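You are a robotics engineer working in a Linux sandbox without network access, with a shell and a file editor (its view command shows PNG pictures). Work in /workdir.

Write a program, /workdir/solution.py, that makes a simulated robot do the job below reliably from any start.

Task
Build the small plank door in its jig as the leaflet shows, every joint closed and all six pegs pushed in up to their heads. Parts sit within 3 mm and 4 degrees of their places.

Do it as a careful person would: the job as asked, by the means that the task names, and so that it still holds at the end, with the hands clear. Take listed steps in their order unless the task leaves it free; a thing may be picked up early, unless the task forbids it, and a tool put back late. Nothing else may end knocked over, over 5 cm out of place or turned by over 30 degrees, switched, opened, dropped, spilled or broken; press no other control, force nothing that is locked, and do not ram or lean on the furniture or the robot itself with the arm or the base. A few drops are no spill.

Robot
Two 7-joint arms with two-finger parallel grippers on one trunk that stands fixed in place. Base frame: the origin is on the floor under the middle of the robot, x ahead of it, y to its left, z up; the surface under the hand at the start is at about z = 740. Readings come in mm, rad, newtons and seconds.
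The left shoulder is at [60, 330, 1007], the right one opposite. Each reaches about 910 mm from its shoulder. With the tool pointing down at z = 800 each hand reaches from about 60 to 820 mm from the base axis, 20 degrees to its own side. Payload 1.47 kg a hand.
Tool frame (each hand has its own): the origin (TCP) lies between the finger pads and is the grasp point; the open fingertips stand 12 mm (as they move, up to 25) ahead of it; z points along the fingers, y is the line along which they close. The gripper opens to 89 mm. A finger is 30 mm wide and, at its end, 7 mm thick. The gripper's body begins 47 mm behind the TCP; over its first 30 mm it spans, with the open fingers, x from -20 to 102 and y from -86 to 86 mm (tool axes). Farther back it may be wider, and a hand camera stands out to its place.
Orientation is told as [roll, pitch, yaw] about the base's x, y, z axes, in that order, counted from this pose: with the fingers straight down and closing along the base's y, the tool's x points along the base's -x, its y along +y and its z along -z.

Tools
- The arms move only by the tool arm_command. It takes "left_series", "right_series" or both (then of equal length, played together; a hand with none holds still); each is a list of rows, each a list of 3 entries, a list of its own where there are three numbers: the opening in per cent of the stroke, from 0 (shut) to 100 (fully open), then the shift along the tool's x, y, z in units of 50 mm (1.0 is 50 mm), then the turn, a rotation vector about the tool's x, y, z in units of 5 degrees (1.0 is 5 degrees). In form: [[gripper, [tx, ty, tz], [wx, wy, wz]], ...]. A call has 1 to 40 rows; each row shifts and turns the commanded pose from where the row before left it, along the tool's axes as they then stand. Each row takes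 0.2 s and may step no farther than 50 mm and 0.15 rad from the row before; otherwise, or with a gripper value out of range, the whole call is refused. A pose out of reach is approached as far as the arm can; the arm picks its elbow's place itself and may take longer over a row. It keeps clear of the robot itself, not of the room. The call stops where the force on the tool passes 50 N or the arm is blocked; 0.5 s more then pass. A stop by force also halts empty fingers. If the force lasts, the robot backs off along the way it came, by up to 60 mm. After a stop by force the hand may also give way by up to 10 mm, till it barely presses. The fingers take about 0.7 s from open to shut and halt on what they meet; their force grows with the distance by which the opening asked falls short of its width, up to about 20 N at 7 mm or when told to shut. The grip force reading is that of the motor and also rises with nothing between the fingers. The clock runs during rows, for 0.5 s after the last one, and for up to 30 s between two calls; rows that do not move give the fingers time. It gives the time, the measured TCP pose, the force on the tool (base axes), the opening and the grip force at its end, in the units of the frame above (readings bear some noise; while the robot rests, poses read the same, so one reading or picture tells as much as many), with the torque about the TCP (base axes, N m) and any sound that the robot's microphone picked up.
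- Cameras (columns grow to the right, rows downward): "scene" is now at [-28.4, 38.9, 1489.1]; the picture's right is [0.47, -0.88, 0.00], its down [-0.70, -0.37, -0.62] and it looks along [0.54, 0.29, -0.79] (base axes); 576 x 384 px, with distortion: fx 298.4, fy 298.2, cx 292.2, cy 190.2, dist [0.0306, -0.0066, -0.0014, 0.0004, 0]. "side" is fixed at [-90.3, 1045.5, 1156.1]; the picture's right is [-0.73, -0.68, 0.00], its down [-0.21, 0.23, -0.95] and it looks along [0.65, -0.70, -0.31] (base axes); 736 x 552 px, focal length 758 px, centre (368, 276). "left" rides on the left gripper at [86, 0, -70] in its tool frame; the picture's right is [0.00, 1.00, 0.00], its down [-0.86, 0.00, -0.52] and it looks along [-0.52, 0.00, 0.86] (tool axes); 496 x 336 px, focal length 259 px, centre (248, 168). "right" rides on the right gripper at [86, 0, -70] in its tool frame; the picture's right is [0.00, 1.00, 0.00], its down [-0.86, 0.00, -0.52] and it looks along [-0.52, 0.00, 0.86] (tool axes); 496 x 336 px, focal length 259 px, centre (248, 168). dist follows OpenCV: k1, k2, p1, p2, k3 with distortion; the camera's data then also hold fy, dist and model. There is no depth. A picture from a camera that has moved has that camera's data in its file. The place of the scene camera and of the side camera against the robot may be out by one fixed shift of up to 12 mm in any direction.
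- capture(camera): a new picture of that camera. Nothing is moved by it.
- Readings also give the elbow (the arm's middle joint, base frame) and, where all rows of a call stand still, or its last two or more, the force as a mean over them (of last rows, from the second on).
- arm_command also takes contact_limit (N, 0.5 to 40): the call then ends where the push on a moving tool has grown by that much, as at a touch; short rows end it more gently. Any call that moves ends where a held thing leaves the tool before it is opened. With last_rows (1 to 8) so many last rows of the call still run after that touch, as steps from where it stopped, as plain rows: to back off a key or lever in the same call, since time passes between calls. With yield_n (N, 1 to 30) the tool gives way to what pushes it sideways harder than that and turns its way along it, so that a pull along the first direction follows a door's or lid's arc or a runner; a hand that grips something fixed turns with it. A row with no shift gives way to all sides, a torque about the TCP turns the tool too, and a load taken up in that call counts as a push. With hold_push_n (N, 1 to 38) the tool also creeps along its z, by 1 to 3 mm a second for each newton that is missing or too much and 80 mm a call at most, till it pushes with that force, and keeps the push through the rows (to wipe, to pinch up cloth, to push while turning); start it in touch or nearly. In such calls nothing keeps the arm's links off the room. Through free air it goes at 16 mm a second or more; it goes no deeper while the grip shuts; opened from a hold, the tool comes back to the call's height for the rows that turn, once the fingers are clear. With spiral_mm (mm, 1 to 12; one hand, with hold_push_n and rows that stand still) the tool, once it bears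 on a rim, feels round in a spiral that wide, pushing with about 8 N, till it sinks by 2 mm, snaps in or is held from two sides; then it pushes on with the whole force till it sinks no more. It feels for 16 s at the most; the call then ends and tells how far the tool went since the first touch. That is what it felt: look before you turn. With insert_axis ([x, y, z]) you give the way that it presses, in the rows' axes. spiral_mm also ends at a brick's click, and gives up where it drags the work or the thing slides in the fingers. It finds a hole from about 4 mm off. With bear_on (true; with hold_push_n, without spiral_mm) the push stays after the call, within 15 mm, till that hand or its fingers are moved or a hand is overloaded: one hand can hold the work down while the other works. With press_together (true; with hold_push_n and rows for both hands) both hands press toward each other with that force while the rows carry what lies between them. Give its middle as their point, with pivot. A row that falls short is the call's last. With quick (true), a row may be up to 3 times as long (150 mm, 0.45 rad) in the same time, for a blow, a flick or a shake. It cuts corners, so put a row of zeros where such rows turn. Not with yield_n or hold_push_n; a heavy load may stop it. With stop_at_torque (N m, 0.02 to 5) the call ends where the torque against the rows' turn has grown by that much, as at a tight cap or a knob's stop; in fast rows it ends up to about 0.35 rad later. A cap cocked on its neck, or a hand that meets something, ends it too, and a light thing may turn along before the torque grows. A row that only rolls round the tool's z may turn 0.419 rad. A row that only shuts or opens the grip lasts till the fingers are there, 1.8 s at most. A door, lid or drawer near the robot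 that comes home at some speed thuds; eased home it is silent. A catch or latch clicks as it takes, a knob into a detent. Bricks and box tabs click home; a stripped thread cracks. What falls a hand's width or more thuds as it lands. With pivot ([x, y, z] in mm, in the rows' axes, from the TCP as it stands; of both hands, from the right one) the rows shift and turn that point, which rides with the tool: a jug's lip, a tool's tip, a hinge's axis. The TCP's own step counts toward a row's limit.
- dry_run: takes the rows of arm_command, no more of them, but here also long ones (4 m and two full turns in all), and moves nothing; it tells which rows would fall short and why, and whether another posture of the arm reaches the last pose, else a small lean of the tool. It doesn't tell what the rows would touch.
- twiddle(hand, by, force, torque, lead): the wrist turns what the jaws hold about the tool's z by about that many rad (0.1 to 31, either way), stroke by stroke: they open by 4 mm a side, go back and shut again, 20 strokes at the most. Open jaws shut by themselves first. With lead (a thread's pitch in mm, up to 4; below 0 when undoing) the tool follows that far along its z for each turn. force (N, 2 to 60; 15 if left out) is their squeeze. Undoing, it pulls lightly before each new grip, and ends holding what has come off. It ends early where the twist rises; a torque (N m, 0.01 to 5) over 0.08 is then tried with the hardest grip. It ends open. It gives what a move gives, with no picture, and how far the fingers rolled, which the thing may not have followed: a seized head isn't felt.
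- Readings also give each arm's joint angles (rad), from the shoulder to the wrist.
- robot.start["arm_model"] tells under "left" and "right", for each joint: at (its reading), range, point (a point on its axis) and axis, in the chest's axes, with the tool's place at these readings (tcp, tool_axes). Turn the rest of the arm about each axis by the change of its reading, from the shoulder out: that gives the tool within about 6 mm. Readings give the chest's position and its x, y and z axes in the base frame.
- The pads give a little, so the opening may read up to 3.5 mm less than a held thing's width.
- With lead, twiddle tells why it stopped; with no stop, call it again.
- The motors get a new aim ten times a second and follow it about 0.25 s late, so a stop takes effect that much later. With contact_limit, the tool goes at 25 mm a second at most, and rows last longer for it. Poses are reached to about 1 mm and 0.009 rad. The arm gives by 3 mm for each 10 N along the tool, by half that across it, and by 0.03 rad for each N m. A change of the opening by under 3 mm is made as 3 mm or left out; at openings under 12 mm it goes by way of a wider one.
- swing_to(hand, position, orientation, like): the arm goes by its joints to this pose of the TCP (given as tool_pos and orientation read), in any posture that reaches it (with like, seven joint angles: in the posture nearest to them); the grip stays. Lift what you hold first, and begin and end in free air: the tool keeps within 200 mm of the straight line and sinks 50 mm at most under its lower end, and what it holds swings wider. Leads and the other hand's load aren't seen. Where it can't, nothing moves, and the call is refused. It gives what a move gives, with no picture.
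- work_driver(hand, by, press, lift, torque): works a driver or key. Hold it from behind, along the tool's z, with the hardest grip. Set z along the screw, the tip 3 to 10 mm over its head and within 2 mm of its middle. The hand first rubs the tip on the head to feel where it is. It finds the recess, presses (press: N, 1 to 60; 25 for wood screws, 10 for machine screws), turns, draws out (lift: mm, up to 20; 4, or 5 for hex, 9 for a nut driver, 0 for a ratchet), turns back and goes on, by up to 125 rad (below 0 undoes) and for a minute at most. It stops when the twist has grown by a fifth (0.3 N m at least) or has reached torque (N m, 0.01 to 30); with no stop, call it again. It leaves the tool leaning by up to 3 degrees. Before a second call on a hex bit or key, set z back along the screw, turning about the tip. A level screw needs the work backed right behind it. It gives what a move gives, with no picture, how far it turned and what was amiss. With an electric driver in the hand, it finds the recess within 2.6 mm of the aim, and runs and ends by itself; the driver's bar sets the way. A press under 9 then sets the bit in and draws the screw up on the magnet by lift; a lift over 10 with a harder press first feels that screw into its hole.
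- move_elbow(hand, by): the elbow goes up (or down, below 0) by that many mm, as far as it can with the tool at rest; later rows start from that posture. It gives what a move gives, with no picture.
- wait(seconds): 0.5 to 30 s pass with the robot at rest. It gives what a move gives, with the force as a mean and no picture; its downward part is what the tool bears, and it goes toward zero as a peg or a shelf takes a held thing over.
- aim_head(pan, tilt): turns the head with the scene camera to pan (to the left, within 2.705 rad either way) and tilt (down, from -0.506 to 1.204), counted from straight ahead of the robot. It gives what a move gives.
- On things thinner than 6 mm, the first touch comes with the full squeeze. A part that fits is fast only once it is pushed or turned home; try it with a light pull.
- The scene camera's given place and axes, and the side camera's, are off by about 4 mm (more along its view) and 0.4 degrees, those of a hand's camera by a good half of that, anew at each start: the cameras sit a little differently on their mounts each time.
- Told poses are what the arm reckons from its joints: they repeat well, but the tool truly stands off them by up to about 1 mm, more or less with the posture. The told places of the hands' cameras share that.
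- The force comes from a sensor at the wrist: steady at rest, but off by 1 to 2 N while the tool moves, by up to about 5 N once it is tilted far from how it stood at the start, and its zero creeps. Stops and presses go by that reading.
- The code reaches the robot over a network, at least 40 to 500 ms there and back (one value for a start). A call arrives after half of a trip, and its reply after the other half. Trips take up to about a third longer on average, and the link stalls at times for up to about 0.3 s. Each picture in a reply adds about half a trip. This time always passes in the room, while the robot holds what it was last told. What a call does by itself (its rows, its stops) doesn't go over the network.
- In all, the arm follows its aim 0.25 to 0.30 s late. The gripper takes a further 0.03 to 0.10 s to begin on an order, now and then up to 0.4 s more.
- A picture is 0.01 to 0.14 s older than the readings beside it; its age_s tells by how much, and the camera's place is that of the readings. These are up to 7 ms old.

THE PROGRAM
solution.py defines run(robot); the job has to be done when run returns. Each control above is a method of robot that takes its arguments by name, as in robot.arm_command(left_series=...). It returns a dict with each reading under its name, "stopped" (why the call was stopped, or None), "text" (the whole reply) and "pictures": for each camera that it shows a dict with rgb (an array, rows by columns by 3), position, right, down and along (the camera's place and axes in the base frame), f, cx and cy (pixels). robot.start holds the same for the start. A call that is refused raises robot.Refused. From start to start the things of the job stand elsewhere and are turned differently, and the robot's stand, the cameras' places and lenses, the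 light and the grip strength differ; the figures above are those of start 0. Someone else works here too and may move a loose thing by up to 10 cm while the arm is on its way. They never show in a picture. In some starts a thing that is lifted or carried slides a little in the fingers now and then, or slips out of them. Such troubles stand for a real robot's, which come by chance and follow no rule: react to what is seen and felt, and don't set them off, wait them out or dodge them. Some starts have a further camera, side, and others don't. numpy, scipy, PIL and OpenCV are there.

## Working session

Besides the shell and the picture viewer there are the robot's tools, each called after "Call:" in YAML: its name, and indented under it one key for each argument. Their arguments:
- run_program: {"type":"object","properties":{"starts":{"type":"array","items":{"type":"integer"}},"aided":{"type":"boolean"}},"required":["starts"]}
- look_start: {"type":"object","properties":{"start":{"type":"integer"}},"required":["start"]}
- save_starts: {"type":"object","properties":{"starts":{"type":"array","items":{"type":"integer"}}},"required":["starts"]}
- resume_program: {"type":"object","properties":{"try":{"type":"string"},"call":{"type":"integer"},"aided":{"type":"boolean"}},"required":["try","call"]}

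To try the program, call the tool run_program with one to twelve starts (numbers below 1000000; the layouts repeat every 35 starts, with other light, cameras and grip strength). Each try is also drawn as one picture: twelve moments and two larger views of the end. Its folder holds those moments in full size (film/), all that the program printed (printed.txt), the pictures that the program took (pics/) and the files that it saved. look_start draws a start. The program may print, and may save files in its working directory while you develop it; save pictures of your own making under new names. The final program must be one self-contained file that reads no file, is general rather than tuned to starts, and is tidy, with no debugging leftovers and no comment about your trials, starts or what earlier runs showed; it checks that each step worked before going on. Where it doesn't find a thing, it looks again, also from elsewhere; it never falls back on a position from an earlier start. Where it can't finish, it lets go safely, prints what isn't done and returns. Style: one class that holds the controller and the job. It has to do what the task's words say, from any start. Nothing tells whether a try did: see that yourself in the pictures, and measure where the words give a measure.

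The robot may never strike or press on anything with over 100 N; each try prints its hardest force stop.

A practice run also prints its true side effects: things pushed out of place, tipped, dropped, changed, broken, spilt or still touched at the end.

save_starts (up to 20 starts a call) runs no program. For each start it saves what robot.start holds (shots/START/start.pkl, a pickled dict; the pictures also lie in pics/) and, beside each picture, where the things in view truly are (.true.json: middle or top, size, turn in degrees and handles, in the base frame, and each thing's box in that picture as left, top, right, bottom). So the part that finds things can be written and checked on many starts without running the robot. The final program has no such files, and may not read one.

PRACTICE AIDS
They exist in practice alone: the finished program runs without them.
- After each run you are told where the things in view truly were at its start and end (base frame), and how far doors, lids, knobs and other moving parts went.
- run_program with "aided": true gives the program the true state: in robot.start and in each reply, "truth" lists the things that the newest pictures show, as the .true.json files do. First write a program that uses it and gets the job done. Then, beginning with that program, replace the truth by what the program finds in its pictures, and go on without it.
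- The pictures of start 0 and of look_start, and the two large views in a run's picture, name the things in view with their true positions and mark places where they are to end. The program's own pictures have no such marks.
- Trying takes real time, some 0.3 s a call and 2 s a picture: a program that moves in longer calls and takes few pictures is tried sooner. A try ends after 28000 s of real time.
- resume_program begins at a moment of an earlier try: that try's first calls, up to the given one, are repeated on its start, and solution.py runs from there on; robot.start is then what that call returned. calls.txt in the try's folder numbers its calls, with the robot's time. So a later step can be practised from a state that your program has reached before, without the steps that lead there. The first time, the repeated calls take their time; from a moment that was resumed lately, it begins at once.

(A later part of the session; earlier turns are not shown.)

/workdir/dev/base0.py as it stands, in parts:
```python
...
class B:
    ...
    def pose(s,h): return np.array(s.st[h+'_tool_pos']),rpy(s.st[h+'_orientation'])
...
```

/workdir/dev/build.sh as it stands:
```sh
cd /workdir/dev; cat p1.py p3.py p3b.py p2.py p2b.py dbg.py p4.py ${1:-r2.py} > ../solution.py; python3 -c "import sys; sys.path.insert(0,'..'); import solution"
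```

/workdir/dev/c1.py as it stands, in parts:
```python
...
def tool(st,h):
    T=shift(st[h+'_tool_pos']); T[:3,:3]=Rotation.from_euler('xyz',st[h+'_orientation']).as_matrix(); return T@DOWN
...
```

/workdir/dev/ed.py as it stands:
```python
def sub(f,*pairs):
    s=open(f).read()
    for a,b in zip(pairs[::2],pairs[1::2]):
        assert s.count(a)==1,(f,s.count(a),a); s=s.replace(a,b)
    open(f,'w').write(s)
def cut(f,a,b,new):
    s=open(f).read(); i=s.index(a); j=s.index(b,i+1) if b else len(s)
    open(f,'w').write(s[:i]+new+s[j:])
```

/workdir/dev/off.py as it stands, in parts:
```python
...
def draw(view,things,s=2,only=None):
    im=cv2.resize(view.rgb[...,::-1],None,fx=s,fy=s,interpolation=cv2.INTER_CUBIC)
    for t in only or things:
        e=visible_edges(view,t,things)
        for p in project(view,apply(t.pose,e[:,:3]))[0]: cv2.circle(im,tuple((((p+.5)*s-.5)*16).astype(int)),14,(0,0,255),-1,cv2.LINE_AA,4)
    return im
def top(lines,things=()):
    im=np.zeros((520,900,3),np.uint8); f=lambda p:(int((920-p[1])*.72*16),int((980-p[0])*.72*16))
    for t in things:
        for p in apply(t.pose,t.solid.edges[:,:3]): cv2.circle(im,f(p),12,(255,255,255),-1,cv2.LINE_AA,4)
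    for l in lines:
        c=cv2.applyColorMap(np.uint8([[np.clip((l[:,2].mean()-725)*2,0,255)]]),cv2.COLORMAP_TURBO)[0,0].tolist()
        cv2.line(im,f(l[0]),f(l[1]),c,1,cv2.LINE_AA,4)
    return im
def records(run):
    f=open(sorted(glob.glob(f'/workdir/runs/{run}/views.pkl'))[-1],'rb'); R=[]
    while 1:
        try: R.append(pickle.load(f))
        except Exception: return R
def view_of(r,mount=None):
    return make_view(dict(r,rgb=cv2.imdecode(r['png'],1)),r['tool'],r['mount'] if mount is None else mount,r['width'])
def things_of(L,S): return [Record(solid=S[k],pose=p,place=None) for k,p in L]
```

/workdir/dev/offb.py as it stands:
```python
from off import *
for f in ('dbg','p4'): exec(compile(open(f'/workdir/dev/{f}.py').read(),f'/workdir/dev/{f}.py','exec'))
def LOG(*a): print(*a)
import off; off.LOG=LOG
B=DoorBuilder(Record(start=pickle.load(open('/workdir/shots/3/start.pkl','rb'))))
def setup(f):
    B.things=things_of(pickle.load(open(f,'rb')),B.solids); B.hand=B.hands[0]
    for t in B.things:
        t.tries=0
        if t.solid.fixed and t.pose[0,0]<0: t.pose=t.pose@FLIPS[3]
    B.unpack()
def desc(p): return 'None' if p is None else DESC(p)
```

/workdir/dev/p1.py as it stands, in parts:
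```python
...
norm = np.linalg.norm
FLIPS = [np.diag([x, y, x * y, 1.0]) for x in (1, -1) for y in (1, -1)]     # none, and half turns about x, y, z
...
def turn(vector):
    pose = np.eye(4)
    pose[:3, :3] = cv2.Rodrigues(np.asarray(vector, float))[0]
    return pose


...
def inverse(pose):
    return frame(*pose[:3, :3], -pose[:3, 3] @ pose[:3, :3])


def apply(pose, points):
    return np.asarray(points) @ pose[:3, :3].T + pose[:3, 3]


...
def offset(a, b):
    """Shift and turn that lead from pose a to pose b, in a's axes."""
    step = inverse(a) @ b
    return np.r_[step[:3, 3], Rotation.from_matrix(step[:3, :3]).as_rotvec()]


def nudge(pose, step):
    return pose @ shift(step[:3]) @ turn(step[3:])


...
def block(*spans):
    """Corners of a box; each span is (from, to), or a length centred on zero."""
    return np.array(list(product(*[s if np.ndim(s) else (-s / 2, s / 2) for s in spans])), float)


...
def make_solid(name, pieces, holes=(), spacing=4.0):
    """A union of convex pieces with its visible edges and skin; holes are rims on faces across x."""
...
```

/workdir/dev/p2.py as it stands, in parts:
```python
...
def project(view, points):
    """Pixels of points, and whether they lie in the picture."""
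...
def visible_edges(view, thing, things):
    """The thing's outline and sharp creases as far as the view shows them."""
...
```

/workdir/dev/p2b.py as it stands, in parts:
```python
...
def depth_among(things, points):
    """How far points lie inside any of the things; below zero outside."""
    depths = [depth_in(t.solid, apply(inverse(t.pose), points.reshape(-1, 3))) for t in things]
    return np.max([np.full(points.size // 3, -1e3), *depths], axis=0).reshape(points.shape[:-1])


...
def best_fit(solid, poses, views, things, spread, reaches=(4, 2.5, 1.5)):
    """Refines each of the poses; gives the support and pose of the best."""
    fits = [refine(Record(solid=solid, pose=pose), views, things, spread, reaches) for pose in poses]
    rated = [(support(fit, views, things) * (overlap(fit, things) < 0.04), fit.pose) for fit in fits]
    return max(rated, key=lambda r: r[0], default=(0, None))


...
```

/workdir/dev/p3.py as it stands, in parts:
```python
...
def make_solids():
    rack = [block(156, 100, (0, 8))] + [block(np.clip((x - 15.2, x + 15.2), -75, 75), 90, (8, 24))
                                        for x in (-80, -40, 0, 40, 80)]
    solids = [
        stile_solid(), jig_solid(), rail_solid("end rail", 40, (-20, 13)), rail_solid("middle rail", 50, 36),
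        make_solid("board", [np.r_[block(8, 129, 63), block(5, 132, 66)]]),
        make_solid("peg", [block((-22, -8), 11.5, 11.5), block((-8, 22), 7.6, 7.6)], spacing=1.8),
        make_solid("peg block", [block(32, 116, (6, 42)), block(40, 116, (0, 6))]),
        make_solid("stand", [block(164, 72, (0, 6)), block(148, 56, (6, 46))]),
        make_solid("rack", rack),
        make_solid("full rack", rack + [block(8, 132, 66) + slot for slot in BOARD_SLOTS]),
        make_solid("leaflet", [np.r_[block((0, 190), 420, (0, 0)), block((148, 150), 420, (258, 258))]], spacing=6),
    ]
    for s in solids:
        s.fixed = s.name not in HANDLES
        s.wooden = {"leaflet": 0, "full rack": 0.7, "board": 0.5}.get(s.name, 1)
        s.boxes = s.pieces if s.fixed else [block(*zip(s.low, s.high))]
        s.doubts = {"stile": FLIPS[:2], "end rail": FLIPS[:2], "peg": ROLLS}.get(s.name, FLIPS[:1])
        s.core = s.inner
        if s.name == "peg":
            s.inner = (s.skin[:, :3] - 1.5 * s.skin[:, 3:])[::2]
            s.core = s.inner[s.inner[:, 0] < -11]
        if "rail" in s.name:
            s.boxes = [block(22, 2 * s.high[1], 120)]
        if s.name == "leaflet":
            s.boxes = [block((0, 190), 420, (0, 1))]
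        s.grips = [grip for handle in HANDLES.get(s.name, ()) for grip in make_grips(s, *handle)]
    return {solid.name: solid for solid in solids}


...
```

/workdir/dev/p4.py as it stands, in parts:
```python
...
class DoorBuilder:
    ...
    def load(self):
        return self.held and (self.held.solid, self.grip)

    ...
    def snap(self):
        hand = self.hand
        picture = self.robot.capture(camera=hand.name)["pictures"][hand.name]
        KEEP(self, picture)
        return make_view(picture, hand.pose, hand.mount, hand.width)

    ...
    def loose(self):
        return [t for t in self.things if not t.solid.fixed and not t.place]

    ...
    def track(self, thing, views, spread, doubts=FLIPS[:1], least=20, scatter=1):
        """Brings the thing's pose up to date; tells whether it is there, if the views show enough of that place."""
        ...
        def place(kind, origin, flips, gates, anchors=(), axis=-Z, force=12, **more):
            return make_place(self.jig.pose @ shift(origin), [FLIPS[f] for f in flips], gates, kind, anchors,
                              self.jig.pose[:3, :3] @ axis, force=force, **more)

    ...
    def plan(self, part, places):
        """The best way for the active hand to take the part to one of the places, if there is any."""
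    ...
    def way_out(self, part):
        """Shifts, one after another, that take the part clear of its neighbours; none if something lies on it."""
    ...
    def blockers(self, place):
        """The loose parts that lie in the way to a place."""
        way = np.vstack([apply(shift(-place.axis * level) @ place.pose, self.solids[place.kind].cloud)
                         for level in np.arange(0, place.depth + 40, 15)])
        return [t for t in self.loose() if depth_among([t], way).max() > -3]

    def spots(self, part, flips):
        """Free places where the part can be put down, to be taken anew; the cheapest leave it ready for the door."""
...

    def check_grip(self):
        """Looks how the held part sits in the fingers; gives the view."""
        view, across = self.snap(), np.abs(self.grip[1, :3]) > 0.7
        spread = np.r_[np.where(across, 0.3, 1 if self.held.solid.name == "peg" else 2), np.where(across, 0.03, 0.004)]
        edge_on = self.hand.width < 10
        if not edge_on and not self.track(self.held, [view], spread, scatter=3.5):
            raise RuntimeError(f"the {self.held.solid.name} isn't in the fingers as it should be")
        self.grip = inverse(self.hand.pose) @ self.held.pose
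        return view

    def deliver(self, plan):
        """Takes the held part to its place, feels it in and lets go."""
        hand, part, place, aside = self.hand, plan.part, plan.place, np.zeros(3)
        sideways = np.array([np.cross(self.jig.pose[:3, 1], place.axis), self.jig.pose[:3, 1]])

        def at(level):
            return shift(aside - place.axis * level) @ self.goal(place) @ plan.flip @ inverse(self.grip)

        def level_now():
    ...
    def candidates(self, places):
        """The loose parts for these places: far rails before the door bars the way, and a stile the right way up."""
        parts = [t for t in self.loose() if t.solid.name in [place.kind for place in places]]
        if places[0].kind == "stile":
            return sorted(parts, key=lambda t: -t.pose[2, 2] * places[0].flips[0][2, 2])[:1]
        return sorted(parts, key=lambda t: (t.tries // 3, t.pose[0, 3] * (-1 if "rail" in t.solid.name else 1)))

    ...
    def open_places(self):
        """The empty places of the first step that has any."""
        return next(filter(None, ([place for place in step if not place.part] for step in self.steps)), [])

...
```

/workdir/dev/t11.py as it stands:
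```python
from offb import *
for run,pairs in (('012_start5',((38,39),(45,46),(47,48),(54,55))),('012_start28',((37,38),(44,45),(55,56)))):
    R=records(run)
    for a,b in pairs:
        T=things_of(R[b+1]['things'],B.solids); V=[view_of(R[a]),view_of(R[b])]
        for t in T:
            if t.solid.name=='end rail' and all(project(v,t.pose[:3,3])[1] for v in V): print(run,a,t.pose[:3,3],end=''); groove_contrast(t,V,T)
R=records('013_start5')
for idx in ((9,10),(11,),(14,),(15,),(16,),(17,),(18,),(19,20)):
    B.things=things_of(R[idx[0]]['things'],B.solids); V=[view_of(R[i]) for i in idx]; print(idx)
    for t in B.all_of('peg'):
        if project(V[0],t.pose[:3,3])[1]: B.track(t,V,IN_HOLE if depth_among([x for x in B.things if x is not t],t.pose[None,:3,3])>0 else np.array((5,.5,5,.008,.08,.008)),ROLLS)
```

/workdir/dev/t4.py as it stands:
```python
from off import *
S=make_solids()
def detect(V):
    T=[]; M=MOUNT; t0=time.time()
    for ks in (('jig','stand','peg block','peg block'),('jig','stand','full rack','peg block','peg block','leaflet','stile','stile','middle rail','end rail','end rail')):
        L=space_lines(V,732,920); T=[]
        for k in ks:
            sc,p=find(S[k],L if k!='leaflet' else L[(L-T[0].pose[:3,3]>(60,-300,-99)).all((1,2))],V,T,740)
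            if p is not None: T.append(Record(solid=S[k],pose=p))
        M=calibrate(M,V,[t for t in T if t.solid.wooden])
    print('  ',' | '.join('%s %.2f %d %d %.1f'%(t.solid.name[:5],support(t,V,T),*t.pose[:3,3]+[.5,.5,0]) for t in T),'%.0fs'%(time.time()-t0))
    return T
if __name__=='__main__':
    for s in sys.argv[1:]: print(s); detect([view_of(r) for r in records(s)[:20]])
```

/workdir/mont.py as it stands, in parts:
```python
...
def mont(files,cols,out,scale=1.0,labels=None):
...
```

View /workdir/view/a.png

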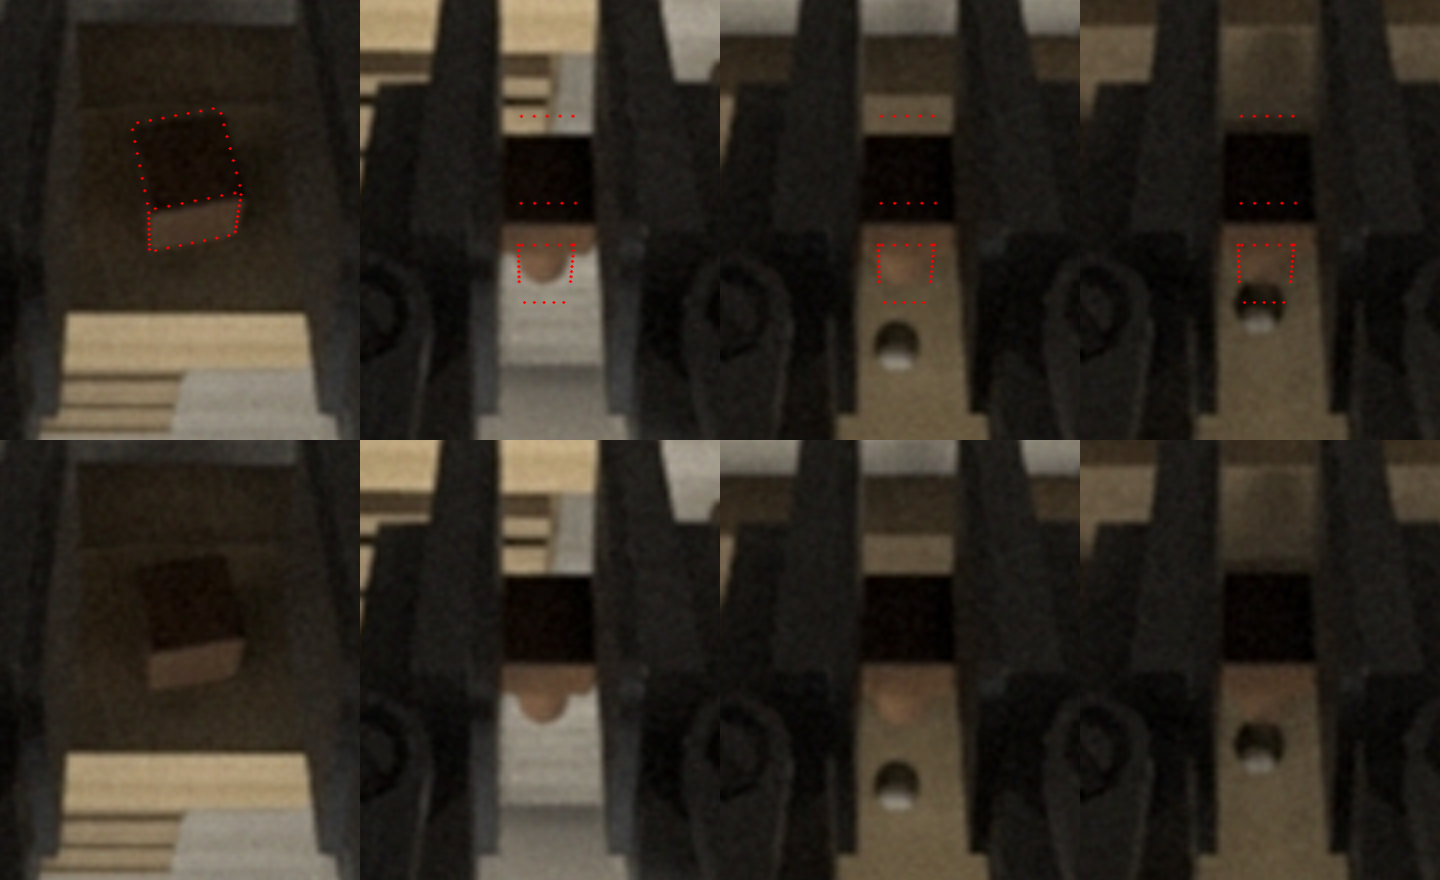

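```bash
cd /workdir/dev; cat > t8.py <<'E'
from offb import *
for s in sys.argv[1:]:
    setup(sorted(glob.glob(f'../runs/*_start{s}/things.pkl'))[-1]); print('==',s,B.jig.pose[:3,3])
    n=0
    while (places:=B.open_places()) and n<24:
        n+=1; t=time.time(); parts=B.candidates(places); bl=[B.blockers(p) for p in places]; p=None; note=''
        def aside(x,flips=FLIPS):
            global note
            sp=B.spots(x,flips); p=B.plan(x,sp); note+=' ASIDE'
            if not p: B.hand=B.hands[1]; p=B.plan(x,sp); B.hand=B.hands[0]; note+=' RIGHT'
            return p
        for x in parts:
            free=[q for q,b in zip(places,bl) if q.kind==x.solid.name and all(t is x for t in b)]
            if free and B.way_out(x):
                p=B.plan(x,free) or aside(x,free[0].flips if x.solid.name=='stile' else FLIPS)
                if p: break
        if not p:
            stuck=sum(bl,[]) or parts
            for d,x in sorted([(depth_among(stuck,apply(t.pose,t.solid.cloud)).max(),t) for t in B.loose()],key=lambda n:30*n[1].tries-n[0]):
                if d>-60 and (p:=aside(x)): note+=' NEAR'; break
        print(desc(p),'%.1f'%(time.time()-t),note,flush=True)
        if not p: x=parts[0]; pl=[q for q in places if q.kind==x.solid.name][0]; p=Record(part=x,place=pl,flip=pl.flips[0])
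        p.part.pose=p.place.pose@p.flip; p.part.tries+=1
        if p.place.kind: p.part.place=p.place; p.place.part=p.part; p.place.flip=p.flip
E
(timeout 560 python3 t8.py 0 3 4 8 19 > /tmp/a.txt 2>&1 &) ; timeout 560 python3 t8.py 21 23 25 28 34 5 > /tmp/b.txt 2>&1; sleep 5; cat /tmp/a.txt | cut -c1-175
```

```text
== 0 [521.78 340.05 739.72]
stile at [409. 307. 760.] -> [522. 340. 790.] cost -1.7 ease 1.00 w 22/36 pick [ -0.  -0. -95.] home [  0.   0. -90.] short 0 grip [ 0.  0. 12.] n16 0.2 
middle rail at [676. 634. 751.] -> [522. 340. 870.] cost 0.2 ease 0.51 w 50/64 pick [ 23. -20.  51.] home [   0.  -60. -180.] short 0 grip [-20.  -0.   1.] n36 6.3 
end rail at [650. 402. 751.] -> [522. 505. 870.] cost -0.0 ease 0.59 w 40/47 pick [ -10.    3. -109.] home [   0.  -80. -180.] short 0 grip [-18.  -0.   4.] n37 1.6 
None 44.1  ASIDE RIGHT ASIDE RIGHT
board at [462.  20. 781.] -> [522. 425. 836.] cost -0.6 ease 1.00 w 8/22 pick [-10.   0.  90.] home [ 10.   0. -90.] short 20 grip [-0. 17. 42.] n49 4.4 
board at [502.  20. 780.] -> [522. 255. 836.] cost -0.6 ease 1.00 w 8/22 pick [-10.   0.  90.] home [-10.  -0.  90.] short 20 grip [  0. -17.  42.] n26 2.8 
board at [542.  20. 780.] -> [522. 425. 902.] cost -1.6 ease 1.00 w 8/22 pick [ 0.  0. 90.] home [-0. -0. 90.] short 0 grip [-0. 22. 18.] n30 0.2 
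board at [582.  20. 780.] -> [522. 255. 902.] cost -1.6 ease 1.00 w 8/22 pick [  0.   0. -90.] home [ 0.  0. 90.] short 0 grip [-0. 22. 18.] n45 0.4 
stile at [297. 299. 760.] -> [522. 340. 950.] cost -0.6 ease 0.20 w 22/36 pick [ 10.  -0. -90.] home [ 10.   0. -90.] short 0 grip [ 0. -4. 12.] n24 6.0 
peg at [369.  58. 767.] -> [519. 175. 787.] cost 1.8 ease 0.73 w 12/26 pick [  0. -18.   0.] home [  0. -20.   0.] short 0 grip [-36.  -0.  14.] n19 2.4 
peg at [369.  20. 767.] -> [519. 340. 787.] cost 2.0 ease 0.39 w 12/26 pick [  0. -18.   0.] home [  0. -20.   0.] short 0 grip [-36.  -0.  14.] n24 1.4 
peg at [369. -18. 767.] -> [519. 505. 787.] cost 3.2 ease 0.10 w 12/26 pick [  0. -18.   0.] home [  0. -20.   0.] short 0 grip [-36.  -0.  14.] n29 5.8 
peg at [370. 602. 767.] -> [519. 340. 953.] cost 5.1 ease 0.70 w 12/26 pick [ 0.  2. -0.] home [ 0. -0.  0.] short 0 grip [-27.  -0.   9.] n68 1.1 
peg at [370. 640. 767.] -> [519. 505. 953.] cost 5.1 ease 0.72 w 12/26 pick [ 0.  2. -0.] home [ 0. -0.  0.] short 0 grip [-27.  -0.   9.] n22 0.5 
peg at [370. 678. 767.] -> [519. 175. 953.] cost 5.1 ease 0.70 w 12/26 pick [ 0.  2. -0.] home [ 0. -0.  0.] short 0 grip [-27.  -0.   9.] n69 0.6 
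== 3 [721.88 240.25 739.8 ]
stile at [643. 301. 760.] -> [722. 240. 790.] cost -1.7 ease 1.00 w 22/36 pick [ -0.  -0. -86.] home [ -0.  -0. -90.] short 0 grip [0. 0. 8.] n15 0.2 
end rail at [826. 413. 754.] -> [722. 405. 870.] cost 0.3 ease 1.00 w 40/54 pick [-16. -21. -39.] home [   0.  -60. -180.] short 0 grip [-21.  -0.   2.] n38 0.4 
end rail at [666. 688. 751.] -> [722.  75. 870.] cost 0.5 ease 0.27 w 40/54 pick [  -0.   -0. -144.] home [   0.  -90. -180.] short 0 grip [-15.  -0. -10.] n35 0.5 
middle rail at [473. 628. 751.] -> [722. 240. 870.] cost 0.1 ease 0.38 w 50/64 pick [-10.   0. -92.] home [   0.  -80. -180.] short 0 grip [-16.  -0.   4.] n32 2.5 
board at [662. -80. 780.] -> [722. 155. 836.] cost 2.1 ease 0.69 w 8/22 pick [-40.  -0.  90.] home [-40.  -0.  90.] short 76 grip [  0. -28.  37.] n25 19.0 
board at [702. -80. 780.] -> [662. -80. 780.] cost -14.8 ease 0.85 w 8/22 pick [-30.  -0.  90.] home [-30.  -0.  90.] short 0 grip [-0. 12. 51.] n14 4.7  ASIDE
board at [662. -80. 780.] -> [702. -80. 780.] cost -13.8 ease 0.98 w 8/22 pick [-30.  -0.  90.] home [-30.  -0.  90.] short 0 grip [-0. 12. 51.] n13 21.3  ASIDE
board at [702. -80. 780.] -> [662. -80. 780.] cost -14.1 ease 0.85 w 8/22 pick [-30.  -0.  90.] home [-30.  -0.  90.] short 0 grip [-0. 12. 51.] n14 5.2  ASIDE
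board at [742. -80. 780.] -> [702. -80. 780.] cost -18.0 ease 0.65 w 8/22 pick [10. -0. 90.] home [10. -0. 90.] short 0 grip [  0. -37.  24.] n14 1.9  ASIDE RIGHT
board at [702. -80. 780.] -> [742. -80. 780.] cost -17.1 ease 0.82 w 8/22 pick [ 10.  -0. -90.] home [ 10.  -0. -90.] short 0 grip [  0. -37.  24.] n13 4.4  ASIDE RIGHT
board at [742. -80. 780.] -> [702. -80. 780.] cost -17.5 ease 1.00 w 8/22 pick [ 30.   0. -90.] home [ 30.   0. -90.] short 0 grip [  0. -12.  27.] n14 1.4  ASIDE RIGHT
board at [662. -80. 780.] -> [742. -80. 780.] cost -17.0 ease 0.82 w 8/22 pick [-10.  -0. -90.] home [10. -0. 90.] short 0 grip [  0. -37.  24.] n44 29.0  ASIDE RIGHT ASIDE RI
board at [702. -80. 780.] -> [662. -80. 780.] cost -14.4 ease 0.85 w 8/22 pick [-30.  -0.  90.] home [-30.  -0.  90.] short 0 grip [-0. 12. 51.] n14 5.8  ASIDE RIGHT ASIDE
```

```bash
cd /workdir/dev; grep -v "^board.*short [0-9] \|^board.*short 20" /tmp/b.txt | cut -c1-175 | sed 's/  */ /g' | awk '{ if ($1=="peg") { for(i=1;i<=NF;i++) if($i=="ease") printf "peg %s(%s) ", $(i+1), $NF } else print }'
```

```text
== 21 [621.71 239.29 739.98]
stile at [472. 279. 761.] -> [622. 239. 790.] cost -1.7 ease 1.00 w 22/36 pick [ 0. -0. 91.] home [ 0. -0. 90.] short 0 grip [0. 0. 8.] n17 0.2 
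middle rail at [723. 273. 751.] -> [622. 239. 870.] cost 0.4 ease 0.36 w 50/57 pick [ 9. -5. 64.] home [ -0. -80. 180.] short 0 grip [-16. 0. 4.] n37 4.0 ASIDE RIGHT
end rail at [533. 343. 751.] -> [622. 74. 870.] cost 0.0 ease 1.00 w 40/47 pick [-10. -1. -82.] home [ -0. -80. 180.] short 0 grip [-18. 0. 4.] n37 2.8 ASIDE RIGHT
None 1.4 ASIDE RIGHT ASIDE RIGHT
stile at [395. 322. 761.] -> [622. 239. 950.] cost -1.5 ease 0.70 w 22/36 pick [-10. 1. 84.] home [ 10. -0. -90.] short 0 grip [-0. -4. 12.] n47 0.5 
peg 0.78(1.8) peg 1.00(1.2) peg 0.58(0.9) peg 0.48(1.7) peg 0.62(1.1) peg 0.33(0.8) == 23 [671.64 289.61 739.94]
end rail at [595. 278. 761.] -> [532. 180. 751.] cost 0.6 ease 1.00 w 40/54 pick [ -5. -9. 152.] home [ 0. -0. 90.] short 0 grip [ 0. 0. 15.] n22 0.8 ASIDE NEAR
stile at [747. 302. 760.] -> [672. 290. 790.] cost -1.6 ease 1.00 w 22/36 pick [ -0. -0. -90.] home [ 0. -0. 90.] short 0 grip [0. 0. 8.] n46 0.4 
middle rail at [763. 807. 751.] -> [672. 290. 870.] cost 0.6 ease 0.60 w 50/57 pick [ 47. -16. -108.] home [ -0. -40. -0.] short 0 grip [-18. 0. 47.] n33 0.3 
end rail at [656. 537. 754.] -> [672. 125. 870.] cost 2.1 ease 0.41 w 25.8/39.8 pick [ 10. -10. -3.] home [ -0. -80. 180.] short 0 grip [-20. 0. 86.] n46 1.7 
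end rail at [532. 180. 751.] -> [672. 455. 870.] cost -0.2 ease 0.69 w 40/54 pick [-20. 0. -90.] home [ -0. -70. 180.] short 0 grip [-20. 0. -2.] n33 2.0 
stile at [472. 301. 760.] -> [672. 290. 950.] cost -1.6 ease 1.00 w 22/36 pick [ 10. -1. -94.] home [ 10. -0. -90.] short 0 grip [-0. -4. 12.] n23 0.2 
peg 1.00(1.8) peg 1.00(1.5) peg 1.00(0.9) peg 0.52(0.7) peg 0.77(0.6) peg 0.40(4.5) == 25 [522.29 240.33 739.92]
stile at [412. 227. 760.] -> [522. 240. 790.] cost -1.7 ease 1.00 w 22/36 pick [-0. 0. 95.] home [ -0. -0. -90.] short 0 grip [0. 0. 8.] n38 0.2 
end rail at [604. 339. 751.] -> [522. 75. 870.] cost 0.1 ease 1.00 w 40/47 pick [-59. 10. 80.] home [ -0. 30. -180.] short 0 grip [18. 0. 21.] n35 0.5 
end rail at [571. 670. 751.] -> [522. 405. 870.] cost -0.1 ease 0.89 w 40/54 pick [-11. -59. 169.] home [ 0. -30. 0.] short 0 grip [-18. -0. 21.] n41 2.6 
middle rail at [440. 400. 758.] -> [522. 240. 870.] cost 0.5 ease 0.48 w 50/64 pick [-16. -20. -78.] home [ 0. -70. -180.] short 0 grip [-21. -0. -2.] n35 2.2 
stile at [349. 201. 760.] -> [522. 240. 950.] cost -1.4 ease 0.57 w 22/36 pick [ 10. 1. -88.] home [-10. -0. 90.] short 0 grip [-0. 4. 12.] n46 0.4 
peg 0.21(7.2) peg 0.30(13.3) peg 0.14(11.3) peg 0.45(2.4) peg 1.00(1.2) peg 1.00(0.3) == 28 [571.45 338.92 741.35]
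stile at [450. 312. 762.] -> [571. 339. 791.] cost -1.7 ease 1.00 w 22/36 pick [ 0. -0. -98.] home [ 0. -0. -90.] short 0 grip [ 0. 0. 12.] n16 0.1 
middle rail at [669. 546. 756.] -> [571. 339. 871.] cost 0.4 ease 0.28 w 50/64 pick [ -11. 6. -120.] home [ -0. -80. 180.] short 0 grip [-13. 0. 4.] n33 4.0 
end rail at [603. 788. 752.] -> [572. 504. 871.] cost -0.3 ease 0.85 w 40/54 pick [ -4. -9. -20.] home [ -0. -80. 180.] short 0 grip [-18. 0. 4.] n43 0.9 
end rail at [362. 628. 752.] -> [571. 174. 871.] cost 0.8 ease 0.68 w 40/54 pick [-20. 0. -92.] home [ -0. -70. 180.] short 0 grip [-26. 0. -12.] n33 0.6 
stile at [351. 275. 761.] -> [571. 339. 951.] cost -1.5 ease 0.66 w 22/36 pick [-10. 0. 88.] home [-10. 0. 90.] short 0 grip [ 0. 4. 12.] n24 0.2 
peg 0.82(1.9) peg 0.45(1.5) peg 0.48(1.0) peg 1.00(1.2) peg 0.17(2.6) peg 0.58(6.2) == 34 [622.27 340.56 739.23]
stile at [472. 347. 759.] -> [622. 341. 789.] cost -1.7 ease 1.00 w 22/36 pick [-0. -0. 92.] home [ 0. 0. -90.] short 0 grip [ 0. 0. 12.] n40 0.3 
end rail at [733. 642. 753.] -> [622. 176. 869.] cost 0.9 ease 0.89 w 40/47 pick [41. -2. 75.] home [ 0. -50. -180.] short 0 grip [-24. -0. -15.] n34 0.4 
end rail at [539. 809. 751.] -> [622. 506. 869.] cost 0.2 ease 0.38 w 40/54 pick [ 1. 1. 35.] home [ 0. -90. -180.] short 0 grip [-15. -0. -10.] n50 0.4 
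middle rail at [533. 443. 750.] -> [622. 341. 869.] cost 2.2 ease 0.34 w 50/64 pick [10. 1. 96.] home [ 0. -80. -180.] short 0 grip [-28. -0. 14.] n34 8.1 
stile at [406. 395. 759.] -> [622. 341. 949.] cost -1.5 ease 0.70 w 22/36 pick [-10. 0. 87.] home [ 10. 0. -90.] short 0 grip [ 0. -4. 12.] n46 0.4 
peg 0.82(1.9) peg 0.90(1.4) peg 0.32(5.5) peg 1.00(0.5) peg 1.00(0.4) peg 0.33(0.5) == 5 [572.01 339.89 739.85]
stile at [468. 372. 761.] -> [572. 340. 790.] cost -1.7 ease 1.00 w 22/36 pick [ -0. 0. 103.] home [ -0. 0. -90.] short 0 grip [0. 0. 8.] n37 0.2 
middle rail at [770. 705. 761.] -> [572. 340. 870.] cost -0.4 ease 0.70 w 50/64 pick [ 16. -37. -156.] home [ -0. -40. -0.] short 0 grip [-3. 0. 47.] n50 0.6 
end rail at [633. 698. 754.] -> [572. 505. 870.] cost 0.4 ease 0.81 w 40/47 pick [ -9. 2. -12.] home [ -0. -90. 180.] short 0 grip [-18. 0. 40.] n46 1.1 
end rail at [314. 596. 751.] -> [572. 175. 870.] cost 0.3 ease 0.33 w 40/54 pick [-10. 3. -99.] home [ -0. -80. 180.] short 0 grip [-18. 0. 4.] n31 1.5 
stile at [377. 340. 760.] -> [572. 340. 950.] cost -1.5 ease 0.67 w 22/36 pick [ 10. -0. -90.] home [-10. 0. 90.] short 0 grip [ 0. 4. 12.] n46 0.5 
peg 0.93(2.4) peg 0.50(4.2) peg 1.00(7.9) peg 0.81(1.6) peg 1.00(0.6) peg 1.00(0.5) 
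```

```bash
cd /workdir/dev; pkill -f t8.py; python3 - <<'E'
import json,glob
out=[]
for s in range(35):
    f=glob.glob(f'/workdir/shots/{s}/pics/*scene*.true.json')
    if not f: out.append(f'{s}:-'); continue
    d=json.load(open(f[0]))
    if s==1: print(str(d)[:600])
E
cat > t14.py <<'E'
from offb import *
ims=[]
for s in sys.argv[1:]:
    setup(sorted(glob.glob(f'../runs/*_start{s}/things.pkl'))[-1]); im=top([],B.things); cv2.putText(im,s,(10,30),0,1,(0,255,255),2); ims.append(im)
mont(ims,2,'/workdir/view/a.png',1,sys.argv[1:])
E
python3 t14.py 0 21 23 34
```

```text
{'time_s': 0.0, 'things': [{'name': 'door stile', 'centre': [540.0, 323.0, 760.0], 'size': [400.0, 22.0, 40.0], 'yaw': 82.0, 'tilt': 0, 'foot_top_z': [740.0, 780.0], 'box': [248, 155, 329, 201]}, {'name': 'door stile', 'centre': [447.0, 302.0, 760.0], 'size': [400.0, 22.0, 40.0], 'yaw': -88.0, 'tilt': 180, 'foot_top_z': [740.0, 780.0], 'box': [236, 174, 329, 215]}, {'name': 'end rail', 'centre': [374.0, 473.0, 751.0], 'size': [40.0, 22.0, 198.0], 'yaw': -6.0, 'tilt': 90, 'foot_top_z': [740.0, 762.0], 'box': [216, 182, 257, 207]}, {'name': 'middle rail', 'centre': [543.0, 742.0, 751.0], 'size':
```

View /workdir/view/a.png

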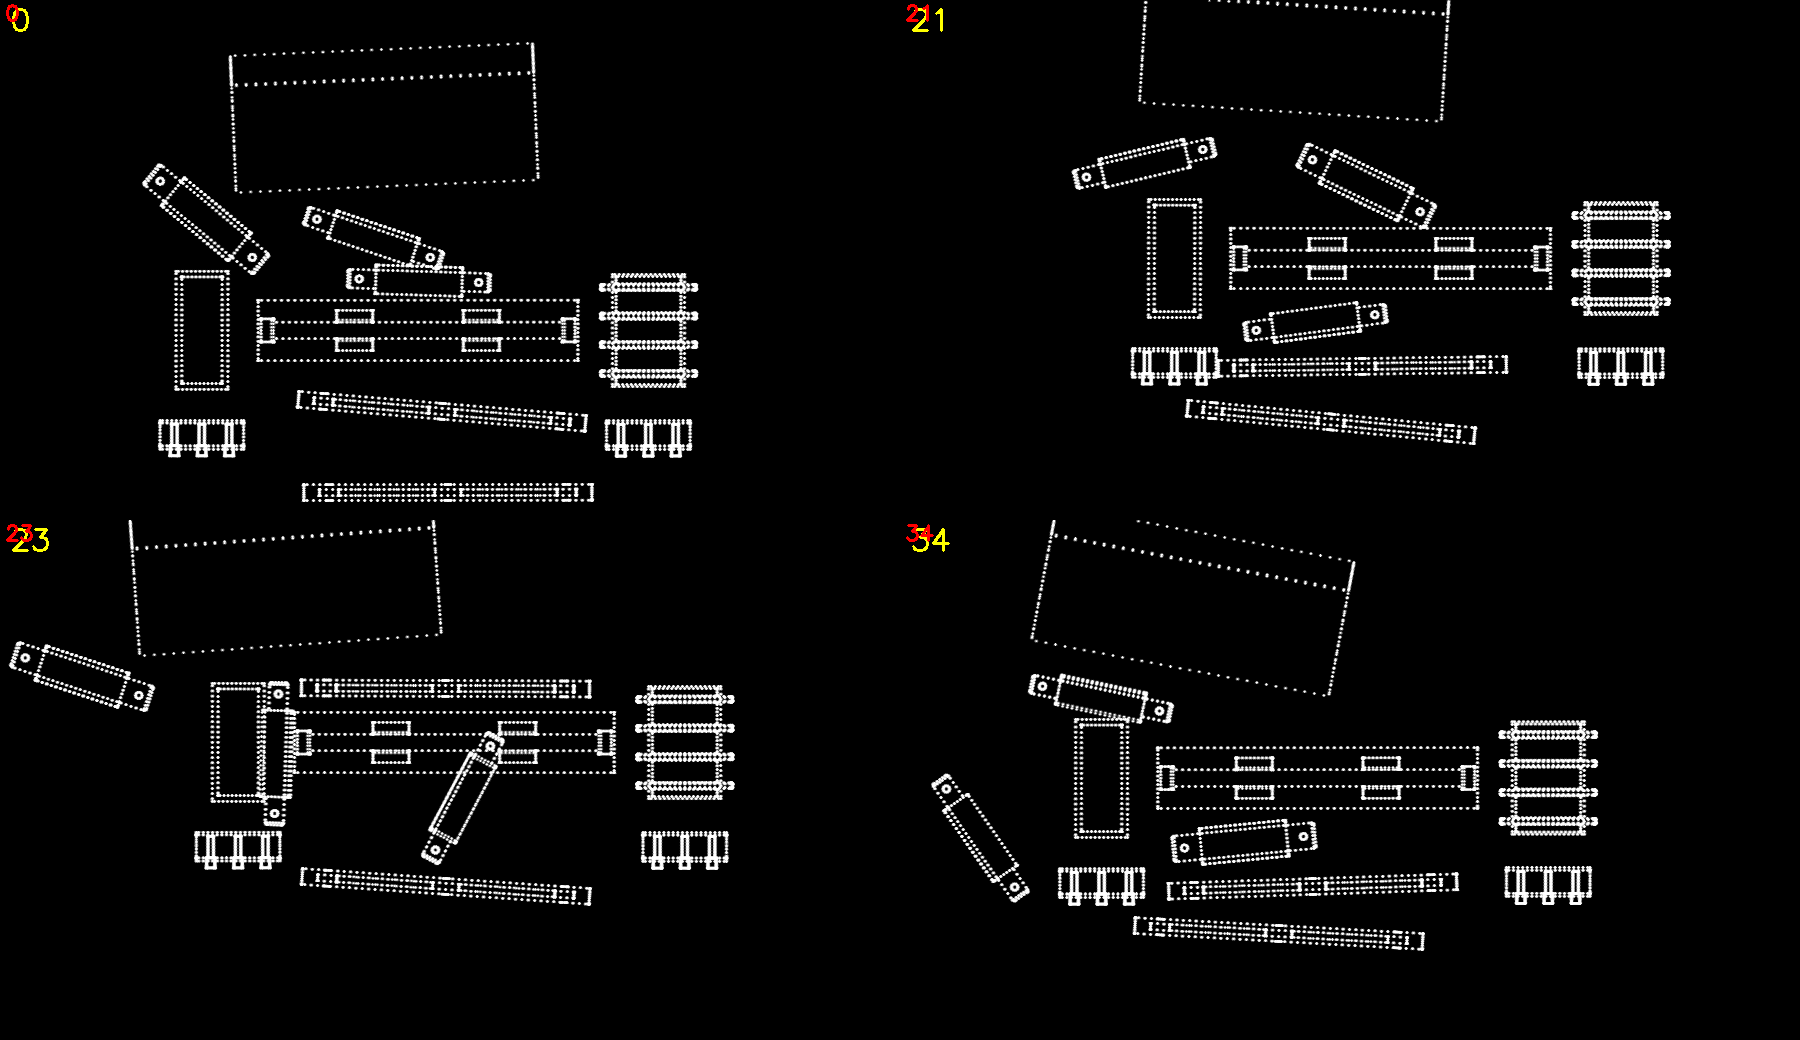

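```bash
cd /workdir/dev; python3 - <<'E'
import json,glob
for s in (1,2,6):
    d=json.load(open(glob.glob(f'/workdir/shots/{s}/pics/*scene*.true.json')[0]))
    print([t for t in d['things'] if 'peg' in t['name']][:1])
out=[]
for s in range(35):
    P=[t['centre'] for f in glob.glob(f'/workdir/shots/{s}/pics/*.true.json') for t in json.load(open(f)).get('things',[]) if 'peg' in t['name']]
    if P: out.append('%d:(%d,%d..%d)'%(s,P[0][0]+152,min(p[1] for p in P)+358,max(p[1] for p in P)-338))
print(' '.join(out))
E
cat > t13.py <<'E'
from offb import *
R=records('013_start5'); ims=[]
def rod(*rings): return np.array([(x,r*np.cos(a),r*np.sin(a)) for x,r in rings for a in (np.arange(12)+.5)*np.pi/6])
for i in (16,17):
  for rings in (((-8,4),(17,4),(22,2.5)),((-8,4),(14,4),(22,2.5)),((-8,4),(19,4),(22,3)),((-8,4),(22,3.2))):
    sol=make_solid("peg", [block((-22, -8), 11.5, 11.5), rod(*rings)], spacing=1.8); vars(sol).update({k:v for k,v in vars(B.solids['peg']).items() if k not in vars(sol) or k=='inner'})
    T=things_of(R[i]['things'],B.solids); v=view_of(R[i])
    t=min((t for t in T if t.solid.name=='peg'),key=lambda t:norm(t.pose[:3,3]-v.tool[:3,3])); t.solid=sol; p0=t.pose
    c=project(v,t.pose[:3,3])[0].astype(int)
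    sc,t.pose=best_fit(sol,[nudge(t.pose,np.array([0,0,z,0,a,0])) for z in (-2,0,2) for a in (0,.1)],[v],[x for x in T if x is not t],np.array((1,.3,2,.004,.1,.004)))
    print(i,rings,len(visible_edges(v,t,T)),sc,offset(p0,t.pose)*(1,1,1,57,57,57),apply(t.pose,(22,0,0))-apply(p0,(22,0,0)))
    im=draw(v,T,8,[t]); ims.append(cv2.convertScaleAbs(im[8*(c[1]-28):8*(c[1]+24),8*(c[0]-20):8*(c[0]+20)],alpha=1.5))
cv2.imwrite('../view/a.png',np.vstack([np.hstack(ims[:4]),np.hstack(ims[4:])]))
E
python3 t13.py
```

```text
[{'name': 'oak peg', 'centre': [470.0, 629.0, 767.0], 'size': [12.0, 12.0, 44.0], 'yaw': -90.0, 'tilt': 90, 'foot_top_z': [760.0, 774.0]}]
[{'name': 'oak peg', 'centre': [420.0, 579.0, 767.0], 'size': [12.0, 12.0, 44.0], 'yaw': -90.0, 'tilt': 90, 'foot_top_z': [760.0, 774.0], 'box': [181, 189, 188, 194]}]
[{'name': 'oak peg', 'centre': [520.0, 579.0, 767.0], 'size': [12.0, 12.0, 44.0], 'yaw': -90.0, 'tilt': 90, 'foot_top_z': [760.0, 774.0]}]
1:(622,291..291) 2:(572,241..241) 5:(572,341..341) 6:(672,241..241) 7:(622,241..241) 9:(622,291..291) 10:(622,241..241) 11:(622,241..241) 12:(572,241..241) 13:(622,241..241) 14:(672,241..241) 15:(622,241..241) 16:(622,241..241) 17:(622,241..241) 18:(572,291..291) 20:(672,241..241) 22:(622,241..241) 24:(672,291..291) 26:(522,241..241) 27:(622,291..291) 29:(572,291..291) 30:(572,341..341) 31:(522,241..241) 32:(622,241..241) 33:(572,291..291)
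16 ((-8, 4), (17, 4), (22, 2.5)) 21 0.6054969321649364 [ 0.1  -0.01  0.23  0.    5.94 -0.  ] [ 0.1  -0.   -2.05]
16 ((-8, 4), (14, 4), (22, 2.5)) 15 0.5129234293045476 [ 0.11 -0.    0.34  0.    5.64 -0.  ] [ 0.11  0.01 -1.83]
16 ((-8, 4), (19, 4), (22, 3)) 21 0.6013446825061518 [ 0.06 -0.01  0.03  0.    6.56 -0.  ] [ 0.07 -0.   -2.49]
16 ((-8, 4), (22, 3.2)) 21 0.604318111719681 [ 0.08 -0.    0.14  0.    6.22 -0.  ] [ 0.08  0.   -2.25]
17 ((-8, 4), (17, 4), (22, 2.5)) 21 0.6023148991030441 [ 0.1  -0.    0.37  0.    5.59 -0.  ] [ 0.01 -0.   -1.79]
17 ((-8, 4), (14, 4), (22, 2.5)) 15 0.5647243174452191 [ 0.12 -0.    0.5   0.    5.18 -0.  ] [ 0.04  0.   -1.5 ]
17 ((-8, 4), (19, 4), (22, 3)) 21 0.5751015673263424 [ 0.07 -0.    0.15  0.    6.21 -0.  ] [-0.04  0.   -2.24]
17 ((-8, 4), (22, 3.2)) 21 0.6059180315426366 [ 0.09 -0.01  0.27  0.    5.88 -0.  ] [-0.02 -0.   -2.  ]
```

View /workdir/view/a.png

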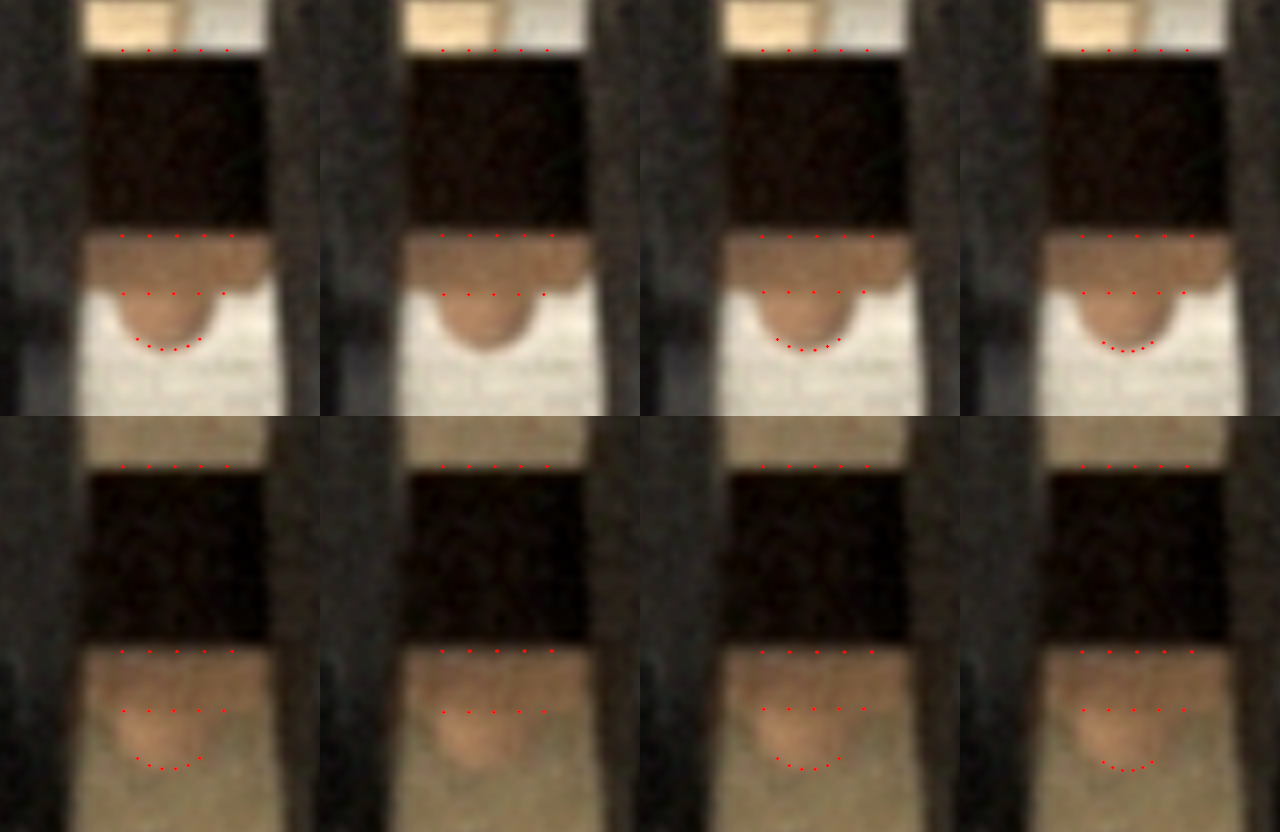

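```bash
cd /workdir/dev; python3 - <<'E'
from ed import *
sub('p3.py','''        make_solid("peg", [block((-22, -8), 11.5, 11.5), block((-8, 22), 7.6, 7.6)], spacing=1.8),
''','''        make_solid("peg", [block((-22, -8), 11.5, 11.5), np.array(shank)], spacing=1.8),
''','''    solids = [
''','''    shank = [(x, radius * np.cos(a), radius * np.sin(a))
             for x, radius in ((-8, 4), (18, 4), (22, 2.6)) for a in np.radians(np.arange(15, 360, 30))]
    solids = [
''')
cut('p4.py','    def check_grip(self):','    def deliver(','''    def check_grip(self):
        """Looks how the held part sits in the fingers; gives the view."""
        view, across, peg = self.snap(), np.abs(self.grip[1, :3]) > 0.7, self.held.solid.name == "peg"
        spread = np.r_[np.where(across, 0.3, 1 if peg else 2), np.where(across, 0.06 if peg else 0.03, 0.004)]
        doubts = [turn(across * angle) for angle in (0, -0.1, 0.1)[:1 + 2 * peg]]
        edge_on = self.hand.width < 10
        if not edge_on and not self.track(self.held, [view], spread, doubts, 12, 3.5):
            raise RuntimeError(f"the {self.held.solid.name} isn't in the fingers as it should be")
        self.grip = inverse(self.hand.pose) @ self.held.pose
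        return view

''')
E
python3 t11.py | tail -12; python3 - <<'E'
import pickle,glob
for s in (4,8,19):
    T=pickle.load(open(sorted(glob.glob(f'/workdir/runs/*_start{s}/things.pkl'))[-1],'rb')); print(s,T[0][1][:3,3])
E
python3 t4.py 010_start0 010_start19; echo '{"limit": 2400}' > conf.json; sh build.sh; free -m
```

```text
  track peg 20 [0.49 0.45 0.35] [421.23  20.71 767.41] [ 0.96 -0.12  0.04 -8.29  0.    0.01]
  track peg 51 [0.66 0.61 0.68] [421.46  59.02 768.24] [ 1.24  0.28  0.06  3.53  0.02 -0.02]
(16,)
  track peg 66 [0.57 0.5  0.41] [421.09 -17.31 766.85] [ 0.74 -0.15  0.04 -1.88  0.01  0.01]
  track peg 51 [0.6  0.6  0.59] [420.64  20.74 767.36] [ 0.37 -0.08  0.01 -1.93  0.    0.01]
  track peg 39 [0.47 0.46 0.4  0.62] [386.99  58.02 839.2 ] [ 3.75  0.4  -1.12 -0.63  5.31 -0.39]
(17,)
  track peg 39 [0.55 0.44 0.37] [508.11 175.18 786.03] [1.36 0.04 0.11 0.   4.73 0.01]
(18,)
  track peg 39 [0.42 0.39 0.37 0.55] [530.9  174.53 785.52] [-0.3  -0.44  0.16 -0.67  6.02  0.72]
(19, 20)
  track peg 132 [0.66 0.51 0.56] [567.   175.15 786.35] [-0.29 -0.55 -1.13  0.01 -2.8   0.11]
4 [672.0209252  339.73275486 740.0782595 ]
8 [521.69760888 239.2851798  740.36008543]
19 [671.91540324 239.70482911 739.65469568]
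010_start0
               total        used        free      shared  buff/cache   available
Mem:            3984         373        3493          13         340        3611
Swap:              0           0           0
Traceback (most recent call last):
  File "/workdir/dev/t4.py", line 14, in <module>
    for s in sys.argv[1:]: print(s); detect([view_of(r) for r in records(s)[:20]])
                                             ~~~~~~~^^^
  File "/workdir/dev/off.py", line 33, in view_of
    return make_view(dict(r,rgb=cv2.imdecode(r['png'],1)),r['tool'],r['mount'] if mount is None else mount,r['width'])
  File "/workdir/dev/p2.py", line 16, in make_view
    for (low, high), side in product(hand_boxes(width)[:4], SIDES):
                                     ~~~~~~~~~~^^^^^^^
TypeError: unhashable type: 'numpy.ndarray'
```

```bash
cd /workdir/dev; sed -i "s/mount,r\['width'\])/mount,float(r['width']))/" off.py; python3 t4.py 010_start0 010_start19; sh build.sh
```

```text
010_start0
   jig 0.71 522 340 739.7 | stand 0.74 522 640 739.6 | full  0.66 522 20 739.4 | peg b 0.64 378 20 740.3 | peg b 0.60 378 640 740.0 | leafl 0.55 721 382 740.6 | stile 0.75 297 299 759.6 | stile 0.74 409 307 759.9 | middl 0.65 676 634 750.9 | end r 0.73 591 339 751.1 | end r 0.71 650 402 751.0 37s
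010_start19
   jig 0.72 672 240 739.6 | stand 0.70 672 540 739.5 | full  0.66 672 -79 739.4 | peg b 0.62 528 -79 739.7 | peg b 0.61 528 540 739.7 | leafl 0.55 842 303 740.5 | stile 0.76 553 240 760.1 | stile 0.73 455 186 759.7 | middl 0.69 852 532 815.8 | end r 0.74 767 442 750.7 | end r 0.73 438 536 750.8 39s
```

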